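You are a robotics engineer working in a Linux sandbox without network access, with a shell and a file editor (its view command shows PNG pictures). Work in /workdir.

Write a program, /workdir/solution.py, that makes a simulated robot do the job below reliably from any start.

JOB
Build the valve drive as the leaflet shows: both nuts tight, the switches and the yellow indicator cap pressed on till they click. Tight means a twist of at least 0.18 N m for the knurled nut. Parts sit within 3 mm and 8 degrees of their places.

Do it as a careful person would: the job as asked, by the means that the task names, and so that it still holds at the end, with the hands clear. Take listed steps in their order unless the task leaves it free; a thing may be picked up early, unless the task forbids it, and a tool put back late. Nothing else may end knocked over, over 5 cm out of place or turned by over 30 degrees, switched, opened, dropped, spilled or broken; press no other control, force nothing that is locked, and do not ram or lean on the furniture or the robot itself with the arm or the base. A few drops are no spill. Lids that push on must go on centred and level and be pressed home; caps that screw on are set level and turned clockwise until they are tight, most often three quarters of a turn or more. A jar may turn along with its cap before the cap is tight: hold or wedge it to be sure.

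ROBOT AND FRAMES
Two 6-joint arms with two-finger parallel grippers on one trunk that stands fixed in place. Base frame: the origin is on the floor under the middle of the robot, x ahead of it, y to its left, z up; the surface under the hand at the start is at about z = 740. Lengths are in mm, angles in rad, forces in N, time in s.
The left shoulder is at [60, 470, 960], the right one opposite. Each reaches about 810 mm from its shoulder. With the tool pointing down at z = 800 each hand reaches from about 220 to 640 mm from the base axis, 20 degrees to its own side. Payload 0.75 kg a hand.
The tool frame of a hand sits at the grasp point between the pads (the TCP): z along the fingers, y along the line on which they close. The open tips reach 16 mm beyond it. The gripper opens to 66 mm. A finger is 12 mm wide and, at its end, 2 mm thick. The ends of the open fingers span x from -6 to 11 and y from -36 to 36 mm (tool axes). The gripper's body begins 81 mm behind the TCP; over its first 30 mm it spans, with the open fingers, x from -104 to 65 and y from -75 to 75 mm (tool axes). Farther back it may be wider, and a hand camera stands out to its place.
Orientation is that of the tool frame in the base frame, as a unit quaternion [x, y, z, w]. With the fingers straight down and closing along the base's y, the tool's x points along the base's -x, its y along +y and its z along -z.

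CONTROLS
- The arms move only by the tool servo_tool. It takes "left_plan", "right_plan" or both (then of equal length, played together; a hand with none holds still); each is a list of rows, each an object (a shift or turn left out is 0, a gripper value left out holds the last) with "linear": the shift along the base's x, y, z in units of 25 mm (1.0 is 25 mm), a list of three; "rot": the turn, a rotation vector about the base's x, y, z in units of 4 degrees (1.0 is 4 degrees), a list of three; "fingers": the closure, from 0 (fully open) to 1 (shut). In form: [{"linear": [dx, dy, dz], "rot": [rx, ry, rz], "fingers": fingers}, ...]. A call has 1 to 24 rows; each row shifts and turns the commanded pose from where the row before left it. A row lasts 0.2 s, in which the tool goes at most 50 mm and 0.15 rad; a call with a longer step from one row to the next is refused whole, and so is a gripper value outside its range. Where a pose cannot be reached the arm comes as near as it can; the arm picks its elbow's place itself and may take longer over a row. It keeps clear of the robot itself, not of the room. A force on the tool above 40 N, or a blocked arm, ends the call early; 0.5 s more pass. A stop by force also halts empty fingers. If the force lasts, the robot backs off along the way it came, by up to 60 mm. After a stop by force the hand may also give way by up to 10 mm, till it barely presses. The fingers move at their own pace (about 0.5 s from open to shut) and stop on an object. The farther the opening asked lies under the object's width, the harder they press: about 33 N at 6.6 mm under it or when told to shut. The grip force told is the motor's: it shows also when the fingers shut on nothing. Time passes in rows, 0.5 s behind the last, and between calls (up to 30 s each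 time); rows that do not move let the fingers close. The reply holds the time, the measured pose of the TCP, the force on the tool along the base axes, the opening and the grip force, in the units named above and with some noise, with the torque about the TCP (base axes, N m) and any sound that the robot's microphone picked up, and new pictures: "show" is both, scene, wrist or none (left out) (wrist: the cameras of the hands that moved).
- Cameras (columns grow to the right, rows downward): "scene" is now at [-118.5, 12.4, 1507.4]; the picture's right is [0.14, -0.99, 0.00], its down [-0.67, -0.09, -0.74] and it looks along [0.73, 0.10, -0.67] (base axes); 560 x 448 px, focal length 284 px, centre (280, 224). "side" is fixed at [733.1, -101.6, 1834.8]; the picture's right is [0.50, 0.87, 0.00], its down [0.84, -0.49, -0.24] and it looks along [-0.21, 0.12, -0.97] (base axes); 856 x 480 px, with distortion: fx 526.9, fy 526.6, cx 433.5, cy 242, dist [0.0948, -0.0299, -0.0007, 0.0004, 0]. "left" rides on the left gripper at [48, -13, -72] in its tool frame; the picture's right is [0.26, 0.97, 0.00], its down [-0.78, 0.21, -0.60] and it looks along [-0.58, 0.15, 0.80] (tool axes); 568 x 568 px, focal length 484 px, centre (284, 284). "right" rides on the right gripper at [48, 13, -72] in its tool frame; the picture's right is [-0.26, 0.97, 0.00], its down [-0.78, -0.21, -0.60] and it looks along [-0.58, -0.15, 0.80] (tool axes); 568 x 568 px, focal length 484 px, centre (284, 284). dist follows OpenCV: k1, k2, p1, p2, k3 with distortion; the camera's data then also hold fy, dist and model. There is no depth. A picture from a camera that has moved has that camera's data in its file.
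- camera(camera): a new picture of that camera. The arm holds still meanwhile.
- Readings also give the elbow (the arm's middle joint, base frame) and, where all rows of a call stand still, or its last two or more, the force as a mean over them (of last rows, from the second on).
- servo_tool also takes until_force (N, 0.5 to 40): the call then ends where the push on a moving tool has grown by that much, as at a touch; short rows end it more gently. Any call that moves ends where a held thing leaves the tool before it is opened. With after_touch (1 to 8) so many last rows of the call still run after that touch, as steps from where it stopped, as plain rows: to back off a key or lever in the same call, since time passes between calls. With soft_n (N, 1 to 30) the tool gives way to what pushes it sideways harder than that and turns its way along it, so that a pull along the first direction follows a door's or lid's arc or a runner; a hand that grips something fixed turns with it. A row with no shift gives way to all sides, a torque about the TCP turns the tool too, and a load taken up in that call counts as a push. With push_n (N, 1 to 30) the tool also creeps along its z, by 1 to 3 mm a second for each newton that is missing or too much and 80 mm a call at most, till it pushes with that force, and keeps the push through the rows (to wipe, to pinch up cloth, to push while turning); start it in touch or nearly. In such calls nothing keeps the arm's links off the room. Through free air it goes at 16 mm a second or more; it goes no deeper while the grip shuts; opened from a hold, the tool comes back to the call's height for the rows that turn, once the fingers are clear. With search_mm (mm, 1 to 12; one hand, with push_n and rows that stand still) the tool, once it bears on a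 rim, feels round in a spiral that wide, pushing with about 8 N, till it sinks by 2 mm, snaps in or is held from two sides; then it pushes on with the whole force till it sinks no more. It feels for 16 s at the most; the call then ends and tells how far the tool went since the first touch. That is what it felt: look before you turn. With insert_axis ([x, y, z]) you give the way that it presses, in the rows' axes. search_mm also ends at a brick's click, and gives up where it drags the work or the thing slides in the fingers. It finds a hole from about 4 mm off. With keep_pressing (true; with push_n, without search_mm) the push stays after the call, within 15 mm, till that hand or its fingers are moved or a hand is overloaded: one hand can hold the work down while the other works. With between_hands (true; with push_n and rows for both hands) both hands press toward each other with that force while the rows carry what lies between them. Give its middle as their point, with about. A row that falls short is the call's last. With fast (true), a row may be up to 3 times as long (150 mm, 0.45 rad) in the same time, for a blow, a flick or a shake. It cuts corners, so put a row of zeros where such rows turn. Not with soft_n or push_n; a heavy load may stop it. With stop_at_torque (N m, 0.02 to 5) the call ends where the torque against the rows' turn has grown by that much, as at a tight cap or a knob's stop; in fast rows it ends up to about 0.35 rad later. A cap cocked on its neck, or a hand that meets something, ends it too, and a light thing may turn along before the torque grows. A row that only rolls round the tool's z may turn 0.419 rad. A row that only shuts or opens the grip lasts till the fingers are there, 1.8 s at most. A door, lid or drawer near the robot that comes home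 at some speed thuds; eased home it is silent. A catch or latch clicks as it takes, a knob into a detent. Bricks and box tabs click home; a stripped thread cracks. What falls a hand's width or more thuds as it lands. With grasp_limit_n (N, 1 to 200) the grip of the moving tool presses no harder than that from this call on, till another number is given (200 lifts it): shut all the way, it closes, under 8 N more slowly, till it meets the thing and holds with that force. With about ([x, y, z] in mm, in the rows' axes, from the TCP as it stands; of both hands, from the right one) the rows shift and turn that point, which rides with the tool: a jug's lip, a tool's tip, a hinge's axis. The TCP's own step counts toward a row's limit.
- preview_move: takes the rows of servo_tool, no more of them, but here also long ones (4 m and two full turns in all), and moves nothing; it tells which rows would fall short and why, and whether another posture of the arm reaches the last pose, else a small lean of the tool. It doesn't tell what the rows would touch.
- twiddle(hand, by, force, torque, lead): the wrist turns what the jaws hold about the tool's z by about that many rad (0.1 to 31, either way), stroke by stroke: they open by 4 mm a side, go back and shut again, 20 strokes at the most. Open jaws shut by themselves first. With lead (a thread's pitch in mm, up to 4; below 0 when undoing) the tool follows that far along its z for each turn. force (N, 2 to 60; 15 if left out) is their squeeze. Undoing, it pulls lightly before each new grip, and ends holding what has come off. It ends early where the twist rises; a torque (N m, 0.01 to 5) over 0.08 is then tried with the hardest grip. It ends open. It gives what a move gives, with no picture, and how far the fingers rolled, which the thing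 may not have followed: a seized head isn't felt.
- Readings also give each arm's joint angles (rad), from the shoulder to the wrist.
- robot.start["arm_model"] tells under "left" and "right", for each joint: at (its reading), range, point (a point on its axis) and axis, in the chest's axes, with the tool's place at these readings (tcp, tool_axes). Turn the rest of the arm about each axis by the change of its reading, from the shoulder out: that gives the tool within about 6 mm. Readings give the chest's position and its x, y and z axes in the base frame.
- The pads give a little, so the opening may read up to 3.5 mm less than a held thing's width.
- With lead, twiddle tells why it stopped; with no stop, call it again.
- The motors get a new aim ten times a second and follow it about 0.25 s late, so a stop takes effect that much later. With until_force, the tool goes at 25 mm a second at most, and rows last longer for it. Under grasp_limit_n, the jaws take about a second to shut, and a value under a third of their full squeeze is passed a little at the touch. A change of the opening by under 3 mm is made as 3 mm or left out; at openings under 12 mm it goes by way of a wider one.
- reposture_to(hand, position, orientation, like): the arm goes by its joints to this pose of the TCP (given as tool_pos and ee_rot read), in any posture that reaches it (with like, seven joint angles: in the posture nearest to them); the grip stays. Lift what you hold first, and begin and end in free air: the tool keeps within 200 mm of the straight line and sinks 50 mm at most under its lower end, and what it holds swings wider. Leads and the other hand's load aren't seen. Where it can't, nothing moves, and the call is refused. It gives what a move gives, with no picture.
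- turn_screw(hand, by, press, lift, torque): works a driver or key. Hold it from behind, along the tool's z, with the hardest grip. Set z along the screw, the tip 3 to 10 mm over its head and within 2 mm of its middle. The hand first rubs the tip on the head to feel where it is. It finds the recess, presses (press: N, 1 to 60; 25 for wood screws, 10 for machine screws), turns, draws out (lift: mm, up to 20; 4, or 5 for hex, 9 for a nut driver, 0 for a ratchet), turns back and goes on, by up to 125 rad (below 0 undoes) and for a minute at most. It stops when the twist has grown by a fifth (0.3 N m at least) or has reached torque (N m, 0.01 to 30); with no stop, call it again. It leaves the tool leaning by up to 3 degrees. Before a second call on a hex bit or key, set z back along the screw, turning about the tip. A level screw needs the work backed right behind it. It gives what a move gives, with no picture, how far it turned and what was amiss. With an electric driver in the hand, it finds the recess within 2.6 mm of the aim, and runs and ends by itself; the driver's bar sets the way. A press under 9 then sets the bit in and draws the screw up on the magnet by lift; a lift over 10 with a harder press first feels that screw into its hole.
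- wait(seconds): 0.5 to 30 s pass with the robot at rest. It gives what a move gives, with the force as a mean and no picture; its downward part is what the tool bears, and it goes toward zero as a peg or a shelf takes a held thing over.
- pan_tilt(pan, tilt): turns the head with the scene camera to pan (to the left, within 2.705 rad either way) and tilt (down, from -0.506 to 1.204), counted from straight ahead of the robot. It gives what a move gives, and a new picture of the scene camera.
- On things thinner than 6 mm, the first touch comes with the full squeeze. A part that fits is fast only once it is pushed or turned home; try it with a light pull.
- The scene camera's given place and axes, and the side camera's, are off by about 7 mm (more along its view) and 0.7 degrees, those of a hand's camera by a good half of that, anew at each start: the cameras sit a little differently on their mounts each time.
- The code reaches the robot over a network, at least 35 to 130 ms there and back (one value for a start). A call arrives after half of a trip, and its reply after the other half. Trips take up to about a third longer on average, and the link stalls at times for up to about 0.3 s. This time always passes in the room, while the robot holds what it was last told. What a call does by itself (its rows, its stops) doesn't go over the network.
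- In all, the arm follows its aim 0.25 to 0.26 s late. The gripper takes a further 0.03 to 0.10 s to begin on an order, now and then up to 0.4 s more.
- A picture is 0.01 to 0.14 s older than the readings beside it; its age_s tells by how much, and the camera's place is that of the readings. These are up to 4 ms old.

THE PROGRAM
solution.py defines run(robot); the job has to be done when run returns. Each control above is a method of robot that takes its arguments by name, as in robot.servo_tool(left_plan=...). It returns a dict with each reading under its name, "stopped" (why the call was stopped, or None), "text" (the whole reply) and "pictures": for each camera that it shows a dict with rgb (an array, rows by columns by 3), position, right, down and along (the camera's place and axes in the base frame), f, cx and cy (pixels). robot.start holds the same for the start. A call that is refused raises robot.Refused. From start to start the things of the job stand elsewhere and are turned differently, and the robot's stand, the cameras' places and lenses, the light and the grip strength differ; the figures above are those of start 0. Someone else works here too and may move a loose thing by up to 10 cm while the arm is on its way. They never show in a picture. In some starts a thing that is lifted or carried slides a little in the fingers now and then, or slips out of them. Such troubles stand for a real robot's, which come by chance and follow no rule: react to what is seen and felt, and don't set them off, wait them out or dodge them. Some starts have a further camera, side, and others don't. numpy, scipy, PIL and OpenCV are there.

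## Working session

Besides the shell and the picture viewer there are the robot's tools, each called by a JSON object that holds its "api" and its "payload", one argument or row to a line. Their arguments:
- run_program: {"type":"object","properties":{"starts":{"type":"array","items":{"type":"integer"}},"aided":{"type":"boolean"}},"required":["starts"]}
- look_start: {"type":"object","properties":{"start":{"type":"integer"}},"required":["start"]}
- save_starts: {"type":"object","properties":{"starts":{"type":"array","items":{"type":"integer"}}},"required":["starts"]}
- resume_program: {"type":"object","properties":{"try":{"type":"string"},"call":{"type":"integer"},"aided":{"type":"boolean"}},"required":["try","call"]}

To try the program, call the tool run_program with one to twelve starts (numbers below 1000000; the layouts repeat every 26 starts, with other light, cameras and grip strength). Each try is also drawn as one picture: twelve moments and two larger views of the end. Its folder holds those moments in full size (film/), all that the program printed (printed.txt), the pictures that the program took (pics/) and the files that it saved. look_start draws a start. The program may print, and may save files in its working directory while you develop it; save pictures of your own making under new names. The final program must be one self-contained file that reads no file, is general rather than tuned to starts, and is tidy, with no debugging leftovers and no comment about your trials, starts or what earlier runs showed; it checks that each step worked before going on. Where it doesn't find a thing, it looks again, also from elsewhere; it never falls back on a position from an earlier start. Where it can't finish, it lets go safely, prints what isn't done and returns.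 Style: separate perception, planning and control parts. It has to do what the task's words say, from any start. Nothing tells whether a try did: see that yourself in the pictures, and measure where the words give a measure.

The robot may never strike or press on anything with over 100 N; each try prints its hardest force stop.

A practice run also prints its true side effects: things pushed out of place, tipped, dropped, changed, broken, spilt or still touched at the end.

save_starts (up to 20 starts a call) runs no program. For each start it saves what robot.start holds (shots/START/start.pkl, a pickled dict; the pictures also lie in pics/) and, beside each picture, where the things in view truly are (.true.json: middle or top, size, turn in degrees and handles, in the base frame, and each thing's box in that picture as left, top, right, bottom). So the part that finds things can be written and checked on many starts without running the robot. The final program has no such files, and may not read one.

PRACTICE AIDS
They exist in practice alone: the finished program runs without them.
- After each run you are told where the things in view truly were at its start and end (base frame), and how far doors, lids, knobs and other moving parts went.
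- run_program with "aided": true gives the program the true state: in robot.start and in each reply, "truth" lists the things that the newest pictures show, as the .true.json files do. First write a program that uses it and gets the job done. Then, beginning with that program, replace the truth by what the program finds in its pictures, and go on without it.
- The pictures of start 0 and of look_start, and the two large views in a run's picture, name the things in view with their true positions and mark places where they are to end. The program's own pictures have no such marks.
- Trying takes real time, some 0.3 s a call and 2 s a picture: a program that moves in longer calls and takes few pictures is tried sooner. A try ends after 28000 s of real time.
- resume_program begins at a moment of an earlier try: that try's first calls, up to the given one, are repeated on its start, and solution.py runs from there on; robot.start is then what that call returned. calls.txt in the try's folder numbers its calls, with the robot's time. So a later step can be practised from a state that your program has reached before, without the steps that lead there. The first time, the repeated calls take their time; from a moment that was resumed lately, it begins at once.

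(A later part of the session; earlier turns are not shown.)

```bash
cd /workdir; cat src/s45_planning.py
```

```text
from s42_spotting import *  # LINK

# =====================================================================================
# Planning: grasps, chains of regrasps, routes and viewpoints
# =====================================================================================

PICK_GAP, RELEASE_GAP, STROKE_GAP = 4.5, 3.0, 5.0        # between an opened finger and the part
LOOK_BACK = 42.0                         # from a grasp to the pose that looks at it
ROLL_STROKE, ROLL_OPENING = 22.0, 29.0   # of the pads that roll a nut down
TOPPLE = 58 * DEG                        # a gear let go on its edge at this tilt falls flat
LENIENT = 1.22                           # limit of strain for a move that is under way
REGRASP = 3.0                            # cost of one more move, in units of strain


def grasp_at(point, azimuth, lean, ahead=4.3):
    """The leaning tool pose whose fingertips reach down to a point, and this far past it."""
    R = tool_axes(azimuth, lean)
    past = ahead * np.clip(lean / (45 * DEG), -1, 1) * rot_z(azimuth) @ X
    return pose(point + past + 5 * abs(np.sin(lean)) * Z - R @ TIP, R)


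class Grasps:
    """All grasps of a kind of part: tool poses in its frame, by grasp and by symmetric copy."""

    def __init__(self, kind, tumbled):
        count = kind.copies or 36
        copies = np.array([pose(R=rot_z(2 * np.pi * i / count)) for i in range(count)])
        leans = range(-100, 101, 5) if kind is SWITCH else range(-32, 57, 4)
        depths = (4.3, 0.0) if tumbled or kind is SWITCH else (4.3,)
        rows = []
        for azimuths, width, points in kind.holds:
            for azimuth, lean, (rank, point), ahead in itertools.product(azimuths, leans, enumerate(points), depths):
                cost = (lean / 35) ** 2 + 0.5 * rank + 0.4 * (ahead == 0)
                rows.append((grasp_at(point, azimuth * DEG, lean * DEG, ahead), width, cost))
            # A part that has tumbled is gripped round its waist, from any side.
            waist = width if kind.copies else round(2 * kind.body.cylinders[:, 2].max())
            for azimuth, lean, ahead in itertools.product(azimuths, range(-180, 180, 8), depths * tumbled):
                R = tool_axes(azimuth * DEG, lean * DEG)
                rows.append((pose(kind.centre + points[0][1] * Y - R @ (TIP - ahead * Z), R), waist, 2.5 + (ahead == 0)))
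        body_points = gripper_points("left", 0)[1]
        rows = [(copies @ T, *rest) for T, *rest in rows if kind.body.distance(apply(T, body_points)).min() > 8]
        self.poses, self.widths, self.costs = map(np.array, zip(*rows))


grasps_of = functools.lru_cache(None)(Grasps)


def backed_off(tools, distance=LOOK_BACK, upward=1.0):
    """Tool poses moved away from a part: backward, and by this much of that upward."""
    way = upward * Z - tools[..., :3, 2]
    tools = tools.copy()
    tools[..., :3, 3] += distance * way / np.maximum(np.linalg.norm(way, axis=-1, keepdims=True), 1e-6)
    return tools


def centred(in_hand, planned):
    """Where closing fingers bring a part: the grasp's errors across the fingers are squeezed out."""
    error = gap(in_hand, planned)
    centre = apply(in_hand, apply(inv(planned), TIP))
    T = turned(in_hand, -error[3:] * [1, 0, 1], centre)
    return shifted(T, -centre[1] * Y)


def toppled(kind, T):
    """The pose in which a part comes to rest when it is let go at pose T."""
    if kind not in GEARS or abs(angle_between(T[:3, 2], Z) - TOPPLE) > DEG:
        return T
    rim = apply(T, kind.body.corners())
    return turned(T, shortest_turn(T[:3, 2], Z), rim[np.argmin(rim[:, 2])])


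def cheapest(options):
    """Of pairs (cost, choice), the choice of least finite cost, or None."""
    cost, choice = min(options, key=lambda option: option[0], default=(np.inf, None))
    return choice if np.isfinite(cost) else None


class Transfer:
    """One hand takes the part with a grasp and sets it down, on its seat or on the bench."""

    def __init__(self, hand, width, grasp, goal, seated):
        self.hand, self.width, self.grasp, self.goal, self.seated = hand, width, grasp, goal, seated


class Planner:
    def __init__(self, room):
        self.room = room
        self.shunned = []                # (hand, tool pose) at which something has gone wrong

    def strain(self, hand, tools, limit=1.0):
        cost = strain(hand, tools, self.room.calibration.offsets(hand), limit)
        for T in (T for shunned_hand, T in self.shunned if shunned_hand == hand):
            near = np.linalg.norm(tools[..., :3, 3] - T[:3, 3], axis=-1) < 12
            cost = cost + 2.0 * (near & ((tools[..., :3, :3] * T[:3, :3]).sum((-1, -2)) > 1 + 2 * np.cos(20 * DEG)))
        return cost

    def crowding(self, hand, tools, width, finger_gap, without, lenient=False):
        """Cost of how near the gripper comes to other things at each of these poses, shut and opened."""
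        closing = np.vstack([gripper_points(hand, width + share * finger_gap)[0] for share in (0, 1)])
        fingers = np.vstack([gripper_points(hand, width + 2 * finger_gap)[0], closing[closing[:, 2] > 5]])
        by_fingers = self.room.clearance(spread_out(tools, fingers), without).min(-1)
        by_body = self.room.clearance(spread_out(tools, gripper_points(hand, width)[1]), without).min(-1)
        cost = (np.maximum(5 - by_fingers, 0) / 2.2) ** 2 + (np.maximum(18 - by_body, 0) / 7) ** 2
        return np.where((by_fingers > 0.6 - lenient) & (by_body > 6 - 2 * lenient), cost, np.inf)

    def efforts(self, hand, part, T, limit, finger_gap=None):
        """Cost of each grasp on the part at pose T; without a finger gap, other things are ignored."""
        grasps = grasps_of(part.kind, part.tumbled)
        tools = T @ grasps.poses
        tips = (spread_out(tools, TIP + np.array([-5 * X, 5 * X]))[..., 2].min(-1)
                - np.abs(tools[..., 2, 1]) * (grasps.widths[:, None] / 2 + PICK_GAP))
        above = (tips > self.room.floor(apply(T, part.kind.centre)) + 0.3) & (tools[..., 2, 2] < -0.45)
        lowest = spread_out(tools[above], OUTERMOST)[..., 2].min(-1) - BENCH_Z - TRAY_FLOOR
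        cost = np.full(above.shape, np.inf)
        cost[above] = (self.strain(hand, tools[above], limit) + 0.3 * self.strain(hand, backed_off(tools[above]), limit)
                       + np.where(lowest < 7, np.inf, (np.maximum(20 - lowest, 0) / 8) ** 2))
        if finger_gap is not None:
            for width in np.unique(grasps.widths):
                chosen = np.isfinite(cost) & (grasps.widths == width)[:, None]
                cost[chosen] += self.crowding(hand, tools[chosen], width, finger_gap, part)
        return cost

    def free_spots(self, part, margin):
        """Points of the bench among the trays and the casting, how much room each has, and that area's sides."""
        room = self.room
        known = [*room.trays.values(), Thing(room.assembly, room.calibration.casting())]
        outline = ConvexHull(np.vstack([apply(thing.pose, thing.corners)[:, :2] for thing in known]))
        grid = lattice(*(np.arange(a, b, 14) for a, b in zip(outline.min_bound, outline.max_bound)), [BENCH_Z])
        grid = grid[(grid[:, :2] @ outline.equations[:, :2].T + outline.equations[:, 2]).max(-1) < -6]
        room_left = room.clearance(np.stack([grid + z * Z for z in (7, 20, 35)]), part).min(0)
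        return grid[room_left > margin], room_left[room_left > margin], outline.equations

    def resting_poses(self, part):
        """Poses in which the part could be set down, within reach of either hand or both."""
        kind = part.kind
        if kind is TOP_PLATE:
            return self.plate_rests(part)
        lies = kind.lies if part.tumbled or kind in (WHEEL, SWITCH) else kind.lies[:1]
        lies = [lie for lie in lies if lie[2, 2] > -0.95 and abs(lie[2, 0]) < (0.9 if kind is SWITCH else 2)]
        if part.tumbled and kind in GEARS:
            down = rot_y(-TOPPLE) @ -Z
            lies.append(lying(down, kind.centre, ((kind.body.corners() - kind.centre) @ down).max() - 1))
        extent = max(np.linalg.norm(apply(lie, part.corners)[:, :2], axis=1).max() for lie in lies)
        grid, room_left, _ = self.free_spots(part, min(extent + 7, FAR - 1))
        reach = np.array([np.linalg.norm(grid[:, :2] - SHOULDER[hand][:2], axis=1) for hand in HANDS])
        merits = room_left - np.maximum(reach.min(0) - 480, 0) / 10 - np.maximum(330 - grid[:, 0], 0) / 10
        merits = merits - np.maximum(np.vstack([reach.max(0) - 600, reach - 450]), 0) / 10
        poses = []
        for which in (0, 1, 2, 0, 0, 1, 2, 0, 0, 0, 0, 0, 0, 0)[:14 if len(lies) == 1 else 9]:
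            if np.isfinite(merits).any():
                spot = grid[np.argmax(merits[which])]
                merits[:, np.linalg.norm(grid - spot, axis=1) < 50] = -np.inf
                poses += [pose([*spot[:2], self.room.floor(spot)], rot_z(yaw)) @ lie for lie in lies
                          for yaw in np.arange(12 if kind.copies or lie[2, 2] < 0.9 else 1) * np.pi / 6]
        return poses

    def plate_rests(self, plate):
        """Poses in which both long edges of the plate lie firmly on the bench, a tray or its rims."""
        room = self.room
        grid, _, sides = self.free_spots(plate, -FAR)
        poses = np.array([pose(spot, rot_z(yaw)) for spot in grid for yaw in np.arange(12) * np.pi / 12])
        ends = spread_out(poses, lattice((-110, 110), (-26, 26), [0]))[..., :2]
        poses = poses[(ends @ sides[:, :2].T + sides[:, 2]).max((1, 2)) < 70]
        for xs, ys, least in ((range(-100, 101, 50), [0], 27), (range(-110, 111, 11), range(-26, 27, 13), 7)):
            footprints = spread_out(poses, lattice(xs, ys, [TRAY_RIM]))
            poses = poses[room.clearance(footprints, plate, *room.trays.values()).min(-1) > least]
        xs, slopes, rests = np.arange(-114, 115, 2.0), np.arange(-6, 7) * 0.5 * DEG, {}
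        underside = lattice(xs, (-20, 20, -30, -10, 0, 10, 30), [0]).reshape(len(xs), -1, 3)
        for T in np.random.default_rng(0).permutation(poses):
            cell = tuple(np.round(np.r_[T[:2, 3] / 45, 10 * T[:2, 0]]))
            if cell in rests:
                continue
            lifts = room.ground(apply(T, underside)) - slopes[:, None, None] * xs[:, None]
            best = np.argmin(lifts.max((1, 2)))
            touching = lifts[best, :, :2] > lifts[best].max() - 0.7
            if all(touching[np.abs(xs - middle) < 46].any(0).all() for middle in (-61, 61)):
                rests[cell] = pose([*T[:2, 3], lifts[best].max()], T[:3, :3] @ rot_y(-slopes[best]))
        return [T @ pose(R=rot_z(turn)) for T in rests.values() for turn in (0, np.pi)]

    def transfer(self, part, seat):
        """The first move of the cheapest chain that brings the part to its seat, or None."""
        best = self._chain(part, [part.pose, seat], 1.0)
        if best is None or best[0] > 2 * REGRASP:
            poses = [part.pose, seat] + self.resting_poses(part)
            best = self._chain(part, poses, 1.0) or self._chain(part, poses, 1.13)

    def _chain(self, part, poses, limit):
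        """Cost and first move of the cheapest way from pose 0 to pose 1; collisions are tested only as needed."""
        grasps, exact = grasps_of(part.kind, part.tumbled), {}
        starts = poses[:2] + [toppled(part.kind, T) for T in poses[2:]]

        def costs(T, hand, finger_gap=None):
            return self.efforts(hand, part, T, limit, finger_gap).astype(np.float32)

        def table(places):
            return np.array([[costs(T, hand).min(1) + grasps.costs / 2 for hand in HANDS] for T in places], np.float32)
        leave = table(poses)
        take = np.array([row if T is start else table([start])[0] for row, T, start in zip(leave, poses, starts)])
        leave[1] += grasps.costs / 2
        moves = np.array([(leave + row).min((1, 2)) for row in take]) + REGRASP
        while True:
            onward = np.where(np.arange(len(poses)) == 1, 0, np.inf)
            for _ in range(5):
                onward = np.minimum(onward, (moves + onward).min(1))
            if not np.isfinite(onward[0]):
                return None
            legs, a = [], 0
            while a != 1:
                b = int(np.argmin(moves[a] + onward))
                legs.append((a, b, *np.unravel_index(np.argmin(take[a] + leave[b]), take[a].shape)))
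                a = b
            untested = {(i, h) for a, b, h, _ in legs for i in (a, b) if (i, h) not in exact}
            if not untested:
                _, b, h, index = legs[0]
                taken, left = (grasps.poses[index, np.argmin(exact[i, h][index])] for i in (0, b))
                return onward[0], Transfer(HANDS[h], grasps.widths[index], taken, poses[b] @ left @ inv(taken), b == 1)
            for i, h in untested:
                exact[i, h] = costs(poses[i], HANDS[h], RELEASE_GAP if i == 1 else PICK_GAP)
                leave[i, h] = exact[i, h].min(1) + grasps.costs / (1 + (i != 1))
                take[i, h] = leave[i, h] if starts[i] is poses[i] else take[i, h]
                moves[i], moves[:, i] = ((rows + row).min((1, 2)) + REGRASP for rows, row in ((leave, take[i]), (take, leave[i])))

    def hooking(self, part):
        """The hand, its pose behind a part and its opening, and the pull that slides the part nearer; or None."""
        options, corners = [], apply(part.pose, part.corners)
        opening = round(min(part.kind.radius, 50))
        for hand, lean, aside, length in itertools.product(HANDS, range(8, 53, 6), (0, -1, 1), (40, 28, 16)):
            azimuth = bearing(hand, part.middle)
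            if part.kind is TOP_PLATE:
                azimuth += wrap(heading(part.pose[:3, 1]) - azimuth, np.pi)
            R, ahead = tool_axes(azimuth, lean * DEG), rot_z(azimuth) @ X
            place = part.middle + (((corners - part.middle) @ ahead).max() + 11) * ahead + aside * opening / 2 * R[:, 1]
            under = self.room.ground(place + lattice(range(-length - 8, 9, 2), (-opening / 2, opening / 2), [0]) @ rot_z(-azimuth))
            T = pose([*place[:2], under.max() + 1.5 + 5 * np.sin(lean * DEG)] - R @ TIP, R)
            edge = part.kind.body.distance(apply(inv(part.pose), [[*(place - 14 * ahead)[:2], under.max() + z] for z in range(4, 24)]))
            tools = np.array([shifted(T, -share * length * ahead) for share in (0, 0.5, 1)])
            cost = self.strain(hand, tools).max() + 0.3 * self.strain(hand, shifted(T, 30 * Z))
            if np.isfinite(cost) and edge.min() < 0:
                cost += 0.3 * self.crowding(hand, tools, opening, 0, part).max() + (lean / 30) ** 2
                options.append((cost + 0.3 * abs(aside) + (40 - length) / 8, (hand, T, opening, -(length + 0.0) * ahead)))
        return cheapest(options)

    def can_grip(self, hand, tool, width, finger_gap, part):
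        crowding = self.crowding(hand, tool[None], width, finger_gap, part, True)[0]
        return bool(np.isfinite(self.strain(hand, tool, LENIENT) + crowding))

    def placement(self, hand, part, in_hand, width, goals, finger_gap):
        """Of these poses for a held part and their symmetric copies, the easiest one, or None."""
        copies = part.kind.copies or 72
        goals = np.array([goal @ pose(R=rot_z(2 * np.pi * i / copies)) for goal in goals for i in range(copies)])
        tools = goals @ inv(in_hand)
        cost = self.strain(hand, tools, LENIENT) + 0.3 * self.strain(hand, backed_off(tools), LENIENT)
        cost[tools[:, 2, 2] > -0.35] = np.inf
        easiest = [i for i in np.argsort(cost)[:150] if np.isfinite(cost[i])]
        if not easiest:
            return None
        cost = cost[easiest] + self.crowding(hand, tools[easiest], width, finger_gap, part, True)
        return goals[easiest[np.argmin(cost)]] if np.isfinite(cost.min()) else None

    def stroke(self, nut, place):
        """The hand, the grasp and the clockwise angle of the best stroke for screwing a nut down, or None."""
        count, best = 120, (0.0, None)
        for hand, lean in itertools.product(HANDS, range(0, 69, 4)):
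            grasp = grasp_at(4.0 * Z, 0, lean * DEG)
            grasps = np.array([pose(R=rot_z(-2 * np.pi * i / count)) for i in range(count)]) @ grasp
            cost = self.strain(hand, place @ grasps)
            easy = cost < 2.4
            if easy.sum() * (1 - lean / 130) <= best[0]:
                continue
            cost[~easy] = np.inf
            cost[easy] += self.crowding(hand, place @ grasps[easy], NUT_WIDTH, STROKE_GAP, nut)
            for first in np.flatnonzero(cost < 3):
                run = np.roll(cost, -first)[:count * 5 // 6]
                length = int(np.argmax(np.r_[run > 3, True]))
                merit = (length - 1) * (1 - lean / 130) / (1 + 0.3 * run[:length].mean())
                if length > 4 and merit > best[0]:
                    best = merit, (hand, grasps[first], 2 * np.pi * (length - 1) / count)
        return best[1]

    def rolling(self, nut, place):
        """The hand, its first pose in the nut's frame and its way, to roll a nut between open pads; or None."""
        options = []
        for hand, lean, turn in itertools.product(HANDS, range(40, 65, 4), range(-40, 41, 8)):
            azimuth = bearing(hand, place[:3, 3]) + turn * DEG - heading(place[:3, 0])
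            R, way = tool_axes(azimuth, lean * DEG), ROLL_STROKE * rot_z(azimuth) @ X
            first = pose((3.5 + 5 * np.sin(lean * DEG)) * Z - R @ TIP, R)
            tools = place @ np.array([shifted(first, share * way) for share in (0, 0.5, 1)])
            cost = self.strain(hand, tools).max()
            if np.isfinite(cost):
                cost += self.crowding(hand, tools, ROLL_OPENING, 5, nut).max()
                options.append((cost + ((lean - 50) / 12) ** 2 + (turn / 30) ** 2, (hand, first, way)))
        return cheapest(options)

    def pressing(self, part):
        """The hand, its pose in the part's frame and its lowest point, to press a part home from above; or None."""
        height, opening, azimuths = PRESSED[part.kind]
        options = []
        for hand, (rank, azimuth), lean in itertools.product(HANDS, enumerate(azimuths), range(-24, 49, 8)):
            R, point = tool_axes(azimuth * DEG, lean * DEG), TIP + 4.5 * np.sign(lean) * X
            T = pose(height * Z - R @ point, R)
            cost = self.strain(hand, part.pose @ T) + 0.3 * self.strain(hand, backed_off(part.pose @ T))
            if np.isfinite(cost):
                cost += self.crowding(hand, (part.pose @ T)[None], opening, 0, part)[0]
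                options.append((cost + (lean / 25) ** 2 + 0.15 * rank * (part.kind is SWITCH), (hand, T, point)))
        return cheapest(options)

    def lookout(self, hand, tool, opening):
        """A free pose behind a grasp from which to look at it, and the widest free opening there."""
        for distance, upward, wide in itertools.product((LOOK_BACK, 58, 75), (0.35, 1.0), (FULL_OPENING, opening)):
            T = backed_off(tool, distance, upward)
            skin = apply(T, np.vstack(gripper_points(hand, round(wide))))
            if np.isfinite(self.strain(hand, T)) and self.room.clearance(skin).min() > 9:
                return T, wide
        return backed_off(tool), opening

    def viewpoint(self, hand, target, distance, lean=-10 * DEG, turn=0.0, lowest=BENCH_Z + 90):
        """A free tool pose whose camera sees the target past the fingertips, as near as may be to the wish."""
        mount = nominal_mount(hand)[:3, 3]
        aim = mount + distance * unit(np.array([-0.41, -mount[1] / 110, 0.91]))
        wishes = sorted(itertools.product(range(9), (0, -1, 1, -2, 2, -3, 3)), key=lambda w: w[0] + 1.3 * abs(w[1]))
        axes = [tool_axes(bearing(hand, target) + turn + 0.3 * b, lean + 0.13 * a) for a, b in wishes]
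        tools = np.array([pose(target - R @ aim, R) for R in axes])
        points = np.vstack(gripper_points(hand, FULL_OPENING))
        for T in tools[self.strain(hand, tools) < 0.8]:
            skin = apply(T, points)
            if skin[:, 2].min() > lowest and self.room.clearance(skin).min() > 20:
                return T
        return None

    def route(self, hand, start, goal, points, without):
        """Joint angles of a way on which these points of the tool pass over everything, or None."""
        offsets = self.room.calibration.offsets(hand)

        def lowest_clearance(a, b):
            count = int(np.abs(b - a).max() / 0.03) + 2
            skin = spread_out(np.array([forward(hand, q + offsets) for q in np.linspace(a, b, count)]), points)
            return np.minimum(self.room.clearance(skin, without), skin[..., 2] - BENCH_Z - TRAY_FLOOR).min(1)

        def raised(q, height):
            T = forward(hand, q + offsets)
            wrist = wrist_of(hand, T)
            lift = (height - apply(T, TIP)[2]) / norm(wrist[:2])
            return inverse(hand, shifted(T, rot(unit(np.cross(wrist, Z)) * lift) @ wrist - wrist)) - offsets
        straight = lowest_clearance(start, goal)
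        if straight.min() >= min(22, straight[0] - 1, straight[-1] - 1) and np.median(straight) >= 22:
            return [goal]
        top = max(apply(forward(hand, q + offsets), TIP)[2] for q in (start, goal))
        for lift in (0, 20, 40, 65, 95, 130, 170):
            a, b = raised(start, top + lift), raised(goal, top + lift)
            if lowest_clearance(a, b).min() >= 22:
                return [a, b, goal]
        return None
```

```bash
cd /workdir; cat src/s50_arm.py src/s55_eyes.py
```

```text
from s45_planning import *  # LINK

# =====================================================================================
# Control: one arm, moved in spite of its friction and sag
# =====================================================================================

ROW_TURN = 0.14          # the most that a plain row turns the tool


def log(*a):  # LINK
    pass  # LINK


class Setback(Exception):
    """A move did not go as planned, and its step has to be taken up anew."""


class Arm:
    """Turns true poses into servo rows, and learns how far each joint lags its command."""

    def __init__(self, robot, hand, planner):
        self.robot, self.hand, self.planner = robot, hand, planner
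        self.room, self.calibration = planner.room, planner.room.calibration
        self.other = None
        self.bias = np.zeros((2, 6))               # what lag_of misses, for falling and for rising angles
        self.held, self.width = None, 0.0
        self.gripped = self.in_hand = None         # its pose in the tool frame, as gripped and as last seen
        self.stopped, self.clicked = None, False
        self.read(robot.start)
        self.anchor()

    def read(self, reply):
        hand = self.hand
        reading = pose(reply[hand + "_tool_pos"], Rotation.from_quat(reply[hand + "_ee_rot"]).as_matrix())
        self.joints = inverse(hand, reading)
        self.opening = float(reply[hand + "_gripper_width"])
        self.force = np.array(reply[hand + "_force"], float)
        self.torque = np.array(reply[hand + "_wrist_torque"], float)

    def anchor(self):
        """The robot has set the commanded pose itself, to about where the arm is."""
        self.command, self.synced = forward(self.hand, self.joints + self.lead(self.joints, 0)), False

    def take(self, reply):
        self.stopped = reply["stopped"] or ("out of reach" if "out of reach" in reply["text"] else None)
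        self.clicked |= any(sound in str(reply.get("heard")) for sound in ("snap", "click"))
        for arm in (self, self.other):
            arm.read(reply)
            if self.stopped:
                arm.anchor()
        part = self.held
        if part:
            part.pose = self.tool @ self.in_hand
            if self.opening < self.width - 5:
                self.held = None
                self.room.lose(part)
                raise Setback("the %s slipped out of the fingers" % part.kind.name)

    @property
    def tool(self):
        return self.calibration.tool(self.hand, self.joints)

    def joints_for(self, T):
        return inverse(self.hand, T) - self.calibration.offsets(self.hand)

    def sync(self):
        """Make the command known again after the robot has changed it. Only in free air."""
        if self.synced:
            return
        goal = forward(self.hand, self.joints + self.lead(self.joints, 0))
        try:
            reply = self.robot.reposture_to(hand=self.hand, position=goal[:3, 3].tolist(),
                                            orientation=Rotation.from_matrix(goal[:3, :3]).as_quat().tolist(),
                                            like=np.insert(self.joints, 2, 0.0).tolist())
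        except self.robot.Refused:
            log("sync refused")  # LINK
            return
        self.command, self.synced = goal, True
        self.other.anchor()
        self.take(reply)

    def play(self, commands, opening=None, **options):
        """Send one row for each commanded pose; False if the robot stopped early."""
        for first in range(0, len(commands), 24):
            rows = []
            for command in commands[first:first + 24]:
                step = gap(command, self.command)
                rows.append({"linear": (step[:3] / 25).tolist(), "rot": (step[3:] / (4 * DEG)).tolist()})
                self.command = command
            if opening is not None and first == 0:
                rows[0]["fingers"] = float(np.clip(1 - opening / FULL_OPENING, 0, 1))
            try:
                self.take(self.robot.servo_tool(**{self.hand + "_plan": rows}, **options))
            except self.robot.Refused as refusal:
                self.anchor()
                raise Setback("the robot refused a move: %s" % refusal) from None
            if self.stopped:
                return False
        return True

    def grip(self, opening):
        return self.play([self.command], opening)

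    def spaced(self, joint_path, stride, swing=ROW_TURN):
        """Commanded poses along a path of commanded joint angles, at most a stride and a swing apart."""
        fine = [self.command]
        joint_path = [inverse(self.hand, self.command)] + list(joint_path)
        for a, b in zip(joint_path, joint_path[1:]):
            count = int(np.abs(b - a).max() / 0.02) + 1
            fine += [forward(self.hand, a + (b - a) * (i + 1) / count) for i in range(count)]
        steps = np.array([gap(b, a) for a, b in zip(fine, fine[1:])])
        way = np.r_[0, np.cumsum(np.maximum(np.linalg.norm(steps[:, :3], axis=1) / stride,
                                            np.linalg.norm(steps[:, 3:], axis=1) / swing) + 1e-9)]
        commands = []
        for mark in np.linspace(0, way[-1], int(way[-1]) + 2)[1:]:
            i = min(np.searchsorted(way, mark) - 1, len(steps) - 1)
            commands.append(nudged(fine[i], steps[i] * (mark - way[i]) / (way[i + 1] - way[i])))
        return commands

    def lead(self, joints, sense):
        """Command minus angle of joints that are moving in this sense (-1 to 1)."""
        sag, friction = lag_of(joints)
        return sag + self.bias.mean(0) + sense * (friction + (self.bias[1] - self.bias[0]) / 2)

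    def leaning(self):
        """In which sense the command is now drawing each joint, as a share of its friction."""
        sag, friction = lag_of(self.joints)
        return (inverse(self.hand, self.command) - self.joints - sag - self.bias.mean(0)) / friction

    def led(self, joint_path):
        """The commands that take the joints along the path, each led by its lag; and how each moved last."""
        resting = np.clip(self.leaning(), -0.8, 0.8)
        reached, commands, sense = self.joints.copy(), [], np.zeros(6)
        for joints in joint_path:
            sense = np.where(np.abs(joints - reached) > 1e-3, np.sign(joints - reached), sense)
            moving = (np.abs(joints - reached) > 1e-3) | ((joints - reached) * sense > 0)
            reached = np.where(moving, joints, reached)
            commands.append(reached + self.lead(reached, np.where(sense != 0, sense, resting)))
        return commands, sense

    def follow(self, joint_path, stride=45.0, opening=None, free=True, swing=ROW_TURN, rest=0, **options):
        """Move through joint angles. In free air, the error at the end teaches the lag."""
        before = self.joints
        commands, sense = self.led(joint_path)
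        commands = self.spaced(commands, stride, swing)
        last = gap(commands[-1], ([self.command] + commands)[-2])
        rest = max(rest, int(np.searchsorted([5, 14, 25], max(norm(last[:3]), 200 * norm(last[3:])))))
        if swing > ROW_TURN:
            options["fast"] = True
        if not self.play(commands + commands[-1:] * rest, opening, **options):
            return False
        if free:
            short = sense * (joint_path[-1] - self.joints) > 0
            slid = short | (sense * (self.joints - before) > 2e-3) | ((sense != 0) & (len(joint_path) > 1))
            surprise = slid * (inverse(self.hand, self.command) - self.joints - self.lead(self.joints, sense))
            shares = 0.65 + 0.35 * np.outer([-1, 1], sense)
            self.bias = 0.98 * self.bias + 0.3 * shares * np.clip(surprise, -0.008, 0.008)
            stray = forward(self.hand, self.joints, True)[1][:, :5] @ surprise[:5]
            if norm(stray[:3]) > 11 or norm(stray[3:]) > 0.04:
                log("surprise", surprise * 1e3, stray[:3])  # LINK
                self.synced = False
            if norm(stray[:3]) > 45 or norm(stray[3:]) > 0.25:
                self.anchor()
                return False
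        return True

    def give(self, joints, force, point):
        """How far the soft joints yield when a point of the tool exerts a force (room's axes)."""
        T, J = forward(self.hand, joints + self.calibration.offsets(self.hand), True)
        return J.T @ np.r_[force, np.cross(T[:3, :3] @ point, force)] / STIFFNESS

    def push(self, force, point, at=None, stride=8.0):
        """Press a point of the tool against what it touches, at this tool pose."""
        joints = self.joints if at is None else self.joints_for(at)
        give = self.give(joints, force, point)
        goal = joints + give + self.lead(joints, np.clip(give / lag_of(joints)[1] * 3, -1, 1))
        commands = self.spaced([goal], stride)
        return self.play(commands + commands[-1:])

    def rub(self, tools, forces):
        """Go through tool poses, about one a row, while the fingertips press with these forces."""
        path = [self.joints_for(T) for T in tools]
        commands = [self.command]
        for joints, led, force in zip(path, self.led(path)[0], forces):
            start = commands[-1]
            step = gap(forward(self.hand, led + self.give(joints, force, TIP)), start)
            count = int(max(norm(step[:3]) / 45, norm(step[3:]) / ROW_TURN)) + 1
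            commands += [nudged(start, step * (i + 1) / count) for i in range(count)]
        return self.play(commands[1:])

    def straight(self, goal):
        """Joint angles along the straight way to a pose."""
        start = self.tool
        step = gap(goal, start)
        count = int(max(norm(step[:3]) / 8, norm(step[3:]) / 0.08)) + 1
        return [self.joints_for(nudged(start, step * (i + 1) / count)) for i in range(count)]

    def move(self, goal, stride=25.0, opening=None, free=True):
        return self.follow(self.straight(goal), stride, opening, free)

    def skin(self, opening):
        """Points on the gripper and on what it holds (tool frame)."""
        points = list(gripper_points(self.hand, round(opening)))
        if self.held:
            points.append(apply(self.in_hand, np.vstack([self.held.corners, self.held.body.points[::3]])))
        return np.vstack(points)

    def travel(self, goal, opening=None):
        """Go to a pose over everything that is in the way."""
        for _ in range(2):
            self.sync()
            skin = self.skin(max(self.opening, opening or 0))
            path = self.planner.route(self.hand, self.joints, self.joints_for(goal), skin, self.held)
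            if path is None:
                raise Setback("no free way for the %s hand" % self.hand)
            if not self.follow(path, opening=opening):
                self.planner.shunned.append((self.hand, goal))
                raise Setback("the %s hand was stopped on its way" % self.hand)
            if self.synced:
                break

    def settle(self, goal, point=TIP, side=0.7, height=1.5, turn=1.0 * DEG, tries=2):
        """Bring a point of the tool onto its place under goal, by the joints that stick least."""
        scale = 1 / np.array([side, side, height, turn, turn, turn])
        for attempt in range(tries + 1):
            T, J = forward(self.hand, self.joints + self.calibration.offsets(self.hand), True)
            J[:3] -= skew(T[:3, :3] @ point) @ J[3:]
            error = np.r_[apply(goal, point) - apply(T, point), gap(goal, T)[3:]] * scale
            if max(norm(error[:2]), abs(error[2]), norm(error[3:])) < 1:
                return True
            if attempt == tries:
                return False
            lead = self.leaning()
            options = []
            for used in ([0, 3, 4, 5], [0, 2, 3, 4, 5], [0, 1, 3, 4, 5], [0, 1, 2, 3, 4, 5]):
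                A = J[:, used] * scale[:, None]
                change = np.zeros(6)
                change[used] = np.linalg.solve(A.T @ A + np.eye(len(used)) / 0.05 ** 2, A.T @ error)
                reversals = (change * lead < 0) @ [0, 0.9, 0.35, 0, 0, 0]
                options.append((norm(error - (J @ change) * scale) + reversals + 0.1 * len(used), change))
            if not self.follow([self.joints + cheapest(options)]):
                return False

    def picture(self):
        """A new picture of this hand's camera, placed by the calibration."""
        picture = Picture(self.robot.camera(camera=self.hand)["pictures"][self.hand])
        self.joints = inverse(self.hand, picture.reading @ inv(nominal_mount(self.hand)))
        picture.hand, picture.joints = self.hand, self.joints
        self.calibration.drift(self.hand, self.joints)
        mount = self.calibration.mount(self.hand)
        picture.camera = self.tool @ mount
        picture.blockers.append((finger_solids(self.opening), inv(mount), 0.6))
        return picture


def both_arms(robot, planner):
    left, right = (Arm(robot, hand, planner) for hand in HANDS)
    left.other, right.other = right, left
    return {"left": left, "right": right}
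from s50_arm import *  # LINK

# =====================================================================================
# Control: looking round
# =====================================================================================

SCAN_PATTERN = ((0, 0), (0, -120), (0, 120), (-95, 100), (-95, -100), (95, 0), (95, 130), (95, -130), (0, 240), (-170, 0))
PARKED = {hand: pose([300, -480 * SIDE[hand], 1010], tool_axes(0)) for hand in HANDS}


class Eyes:
    """Takes the hands' cameras to where they are needed and keeps the room up to date."""

    def __init__(self, robot, arms, planner):
        self.robot, self.arms, self.planner = robot, arms, planner
        self.room, self.calibration = planner.room, planner.room.calibration
        self.rng = np.random.default_rng(0)
        self.greys = {hand: [] for hand in HANDS}

    def use(self, hand):
        """This hand's arm, with the other one out of its way."""
        for other in self.arms.values():
            if other.hand != hand:
                self.park(other)
        return self.arms[hand]

    def park(self, arm):
        if norm(arm.tool[:3, 3] - PARKED[arm.hand][:3, 3]) > 60:
            arm.travel(PARKED[arm.hand])

    def snap(self, arm):
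        picture = arm.picture()
        greys = self.greys[arm.hand]
        if len(greys) < 5:
            greys.append(bench_grey(picture))
        picture.grey = np.median(greys, 0)
        return picture

    def around(self, picture, subject=None):
        """The picture with everything but the subject (by default the casting) known to be in front."""
        back = inv(picture.camera)
        others = [thing for thing in self.room.things()
                  if thing is not subject and (subject or thing.body is not self.room.assembly)]
        return picture.screened(picture.blockers + [(thing.body, back @ thing.pose, -0.4) for thing in others
                                                    if norm(thing.pose[:3, 3] - picture.camera[:3, 3]) < 450])

    def view(self, hand, target, distance, **wishes):
        """A picture of a point with open fingers, or None if the hand cannot get one."""
        T = self.planner.viewpoint(hand, np.asarray(target, float), distance, **wishes)
        if T is None:
            return None
        arm = self.use(hand)
        arm.travel(T, FULL_OPENING)
        return self.snap(arm)

    def learn_fingers(self, picture):
        arm = self.arms[picture.hand]
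        expected = inv(self.calibration.mount(arm.hand))
        spread = carried(spread_of(3.5, 0.35 * DEG), expected[:3, 3])
        fit = locate(picture.screened([]), fingers_body(arm.opening), expected, spread, self.rng)
        if fit.agreement > 0.55:
            self.calibration.saw_fingers(arm.hand, fit)
        return fit.agreement > 0.55

    def learn_casting(self, picture):
        """Fit the casting in a picture and correct the calibration by it."""
        expected, covariance = self.calibration.expect(picture.hand, picture.joints)
        fit = locate(self.around(picture), self.room.assembly, expected, 1.5 * covariance, self.rng)
        good = fit.agreement > 0.55 and fit.support > 40
        log("casting", good, fit.agreement, fit.support, (picture.camera[:3, :3] @ gap(fit.pose, expected).reshape(2, 3).T).T.ravel() * [1, 1, 1, 57, 57, 57])  # LINK
        if good:
            self.calibration.saw_casting(picture.hand, picture.joints, fit)
            picture.camera = self.calibration.camera(picture.hand, picture.joints)
        return good

    def overview(self, attempt):
        pan, tilt = ((0.0, 0.75), (0.15, 0.68), (-0.15, 0.82))[attempt]
        return Picture(self.robot.pan_tilt(pan=pan, tilt=tilt)["pictures"]["scene"])

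    def find_casting(self, guess):
        for aside in (0, 110, -110):
            centre = guess + aside * Y
            for hand in sorted(HANDS, key=lambda hand: SIDE[hand] * centre[1]):
                picture = self.view(hand, centre, 330, lean=0.0, lowest=BENCH_Z + 150)
                fit = casting_in(picture, self.room.assembly, centre, self.rng) if picture else Fit(None)
                if fit.agreement > 0.65 and fit.support > 130:
                    self.calibration.set_casting(picture.camera @ fit.pose)
                    self.calibration.saw_casting(hand, picture.joints, fit)
                    self.room.casting_found = True
                    return hand
        raise Setback("the casting was not found")

    def calibrate(self, hand):
        """Look at the casting from several sides, which shows the zero errors of the joints."""
        centre, seen = self.calibration.casting()[:3, 3] + 40 * Z, 0
        for lean, turn, distance in ((0, 0, 300), (40, 25, 220), (15, -30, 220), (25, 0, 260), (10, 35, 260)):
            if seen < 3:
                picture = self.view(hand, centre, distance, lean=lean * DEG, turn=SIDE[hand] * turn * DEG,
                                    lowest=BENCH_Z + 125)
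                seen += bool(picture and self.learn_casting(picture))

    def learn_tray(self, picture, tray, shift):
        spread = picture.spread([shift, shift, 2.5], np.array([0.5, 0.5, shift / 3]) * DEG)
        fit = locate(self.around(picture, tray), tray.body, inv(picture.camera) @ tray.pose, spread, self.rng, 2)
        if fit.agreement > 0.6 and fit.support > 25:
            T = picture.camera @ fit.pose
            tray.pose, tray.quality = pose([*T[:2, 3], BENCH_Z], rot_z(heading(T[:3, 0]))), fit.agreement

    def survey(self):
        """Find the furniture of the job and calibrate both hands."""
        room = self.room
        for arm in self.arms.values():
            self.park(arm)
        for attempt in range(3):
            overview = self.overview(attempt)
            trays = trays_in_overview(overview)
            if trays:
                break
        else:
            raise Setback("the trays were not found")
        room.trays = {side: Thing(tray_body(side), pose(T[:3, 3])) for side, T in trays.items()}
        for arm in self.arms.values():
            if not self.learn_fingers(arm.picture()):
                picture = self.view(arm.hand, trays[arm.hand][:3, 3], 330, lowest=BENCH_Z + 150)
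                if not (picture and self.learn_fingers(picture)):
                    raise Setback("the %s camera does not show its fingers" % arm.hand)
        first = self.find_casting((trays["left"][:3, 3] + trays["right"][:3, 3]) / 2 - 20 * X)
        casting = self.calibration.casting()
        leaflet = leaflet_in_overview(overview, casting)
        room.leaflet = Thing(leaflet_body(), pose(casting[:3, 3] + 175 * X) if leaflet is None else leaflet)
        for hand in sorted(HANDS, key=lambda hand: hand != first):
            self.calibrate(hand)
            self.scan(hand, [kind for kind in KINDS if kind.side == hand], room.trays[hand].pose[:3, 3], 3, 6)

    def wanting(self, kinds):
        return [kind for kind in kinds
                if self.room.missing(kind) > 0 or any(part.quality < SURE for part in self.room.of_kind(kind))]

    def scan(self, side, kinds, centre, fewest, most, turn=0.0):
        """Look at the bench round a point till the parts of these kinds are found."""
        tray, taken = self.room.trays[side], 0
        for dx, dy in SCAN_PATTERN:
            if taken >= most or (taken >= fewest and not self.wanting(kinds)):
                break
            target = np.r_[centre[:2], BENCH_Z] + [dx, -SIDE[side] * dy, 0]
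            hand = min(HANDS, key=lambda hand: norm(target - SHOULDER[hand]) - 80 * (hand == side))
            picture = self.view(hand, target, 310, turn=turn)
            if picture:
                taken += 1
                self.learn_tray(picture, tray, 4 if tray.quality else 12)
                spot_parts(picture, self.room, kinds if taken <= fewest else self.wanting(kinds), self.rng)

    def find(self, kind):
        """Look for a part: where it was last, then round its tray, the casting and the other tray."""
        room, last_seen = self.room, self.room.lost.pop(kind, None)
        places = [(kind.side, room.trays[kind.side].pose[:3, 3], 10, 0.0),
                  (kind.side, self.calibration.casting()[:3, 3], 5, 0.0),
                  *((side, tray.pose[:3, 3], 5, 0.0) for side, tray in room.trays.items() if side != kind.side),
                  (kind.side, room.trays[kind.side].pose[:3, 3], 10, 35 * DEG * SIDE[kind.side])]
        if last_seen is not None:
            places.insert(0, (min(HANDS, key=lambda side: norm(room.trays[side].pose[:3, 3] - last_seen)), last_seen, 5, 0.0))
        wanted = len(room.of_kind(kind)) + (room.missing(kind) > 0)
        for side, centre, most, turn in places:
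            if len(room.of_kind(kind)) < wanted:
                self.scan(side, [kind], centre, 1, most, turn)
        return len(room.of_kind(kind)) >= wanted

    def inspect(self, arm, part):
        """Take a close look at a loose part and its neighbours; False if it is not there."""
        room, picture = self.room, self.snap(arm)
        middle = part.middle
        for tray in room.trays.values():
            if norm(tray.pose[:3, 3] - middle) < 220:
                self.learn_tray(picture, tray, 3)
        for other in sorted(room.parts, key=lambda other: other is not part):
            if other is part or norm(other.middle - middle) < 80 + other.kind.radius:
                view = self.around(picture, other)
                whole = view.shows(apply(inv(picture.camera) @ other.pose, other.corners + 2 * Z)).mean()
                fit = refit(view, room, other, self.rng) if other is part or whole > 0.6 else None
                if fit and fit.agreement > FOUND:
                    other.pose, other.quality = picture.camera @ fit.pose, max(fit.agreement, other.quality)
                elif other is part or (fit and whole > 0.9 and fit.agreement < 0.35):
                    room.lose(other)
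        nearby = [kind for kind in KINDS if room.missing(kind) > 0]
        spot_parts(picture, room, nearby, self.rng)
        return part in room.parts

    def check_hold(self, arm, picture):
        """Measure how the held part sits between the fingers; False if it is not seen there."""
        kind, mount = arm.held.kind, self.calibration.mount(arm.hand)
        view, best = picture.screened(picture.blockers[:1]), Fit(None)
        for start, shift, swing in ((arm.gripped, 1.2, 1.5), (arm.in_hand, 4.0, 5.0), (arm.in_hand, 7.0, 20.0)):
            spread = spread_of([shift, 0.3 * shift, shift], np.array([0.7 * shift, swing, 0.8 * shift]) * DEG)
            spread = carried(spread, start[:3, 3] - TIP)
            spread[3:, 3:] += np.outer(start[:3, 2], start[:3, 2]) * (0 if kind.copies else kind.yaw_period / 2.5) ** 2
            fit = fit_part(view, kind, inv(mount) @ start, rotated(spread, mount[:3, :3].T), self.rng, 3)
            best = fit if fit.agreement > best.agreement + 0.07 else best
            if best.agreement > 0.85 - 0.03 * shift:
                break
        log("in hand", best.agreement, None if best.pose is None else gap(mount @ best.pose, arm.gripped) * [1, 1, 1, 57, 57, 57], arm.opening)  # LINK
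        if best.agreement > 0.5:
            arm.in_hand = mount @ best.pose
            arm.held.pose = arm.tool @ arm.in_hand
            if norm(gap(arm.in_hand, arm.gripped) * [1, 1, 1, 40, 40, 40]) > 3:
                arm.gripped = arm.in_hand
        return best.agreement > 0.5

    def seen_on_casting(self, picture, part, expected):
        """Fit the casting, and a part that was left on it at the expected pose (casting's frame)."""
        kind, best = part.kind, Fit(None)
        part.pose = self.calibration.casting() @ expected
        self.learn_casting(picture)
        part.pose = self.calibration.casting() @ expected
        view = self.around(picture, part)
        for shift, height, tilt, yaw in ((0.5, 0.7, 0.6, 4), (0.6, 7, 1, 10), (3, 8, 6, 10)):
            yaw = yaw * DEG if kind.copies else max(kind.yaw_period / 2.5, 0.01)
            spread = picture.spread([shift, shift, height], [tilt * DEG, tilt * DEG, yaw])
            fit = fit_part(view, kind, inv(picture.camera) @ part.pose, spread, self.rng, 3)
            best = fit if fit.agreement > best.agreement + 0.06 else best
            if best.agreement > 0.8:
                break
        log("seen", best.agreement, None if best.pose is None else gap(self.room.on_casting(picture.camera @ best.pose), expected) * [1, 1, 1, 57, 57, 57])  # LINK
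        if best.agreement > 0.5:
            part.pose = picture.camera @ best.pose
        return best.agreement > 0.5

    def check_on_casting(self, part, expected):
        """Look at a part that was left on the casting, if need be from elsewhere; it is lost if it does not show."""
        for arm in self.arms.values():
            if norm(apply(arm.tool, TIP) - part.middle) < 90 and self.seen_on_casting(self.snap(arm), part, expected):
                return
        for hand, turn in itertools.product(HANDS, (25, -25)):
            picture = self.view(hand, part.middle, 190, lean=10 * DEG, turn=turn * DEG, lowest=BENCH_Z + 110)
            if picture and self.seen_on_casting(picture, part, expected):
                return
        self.room.lose(part)
```

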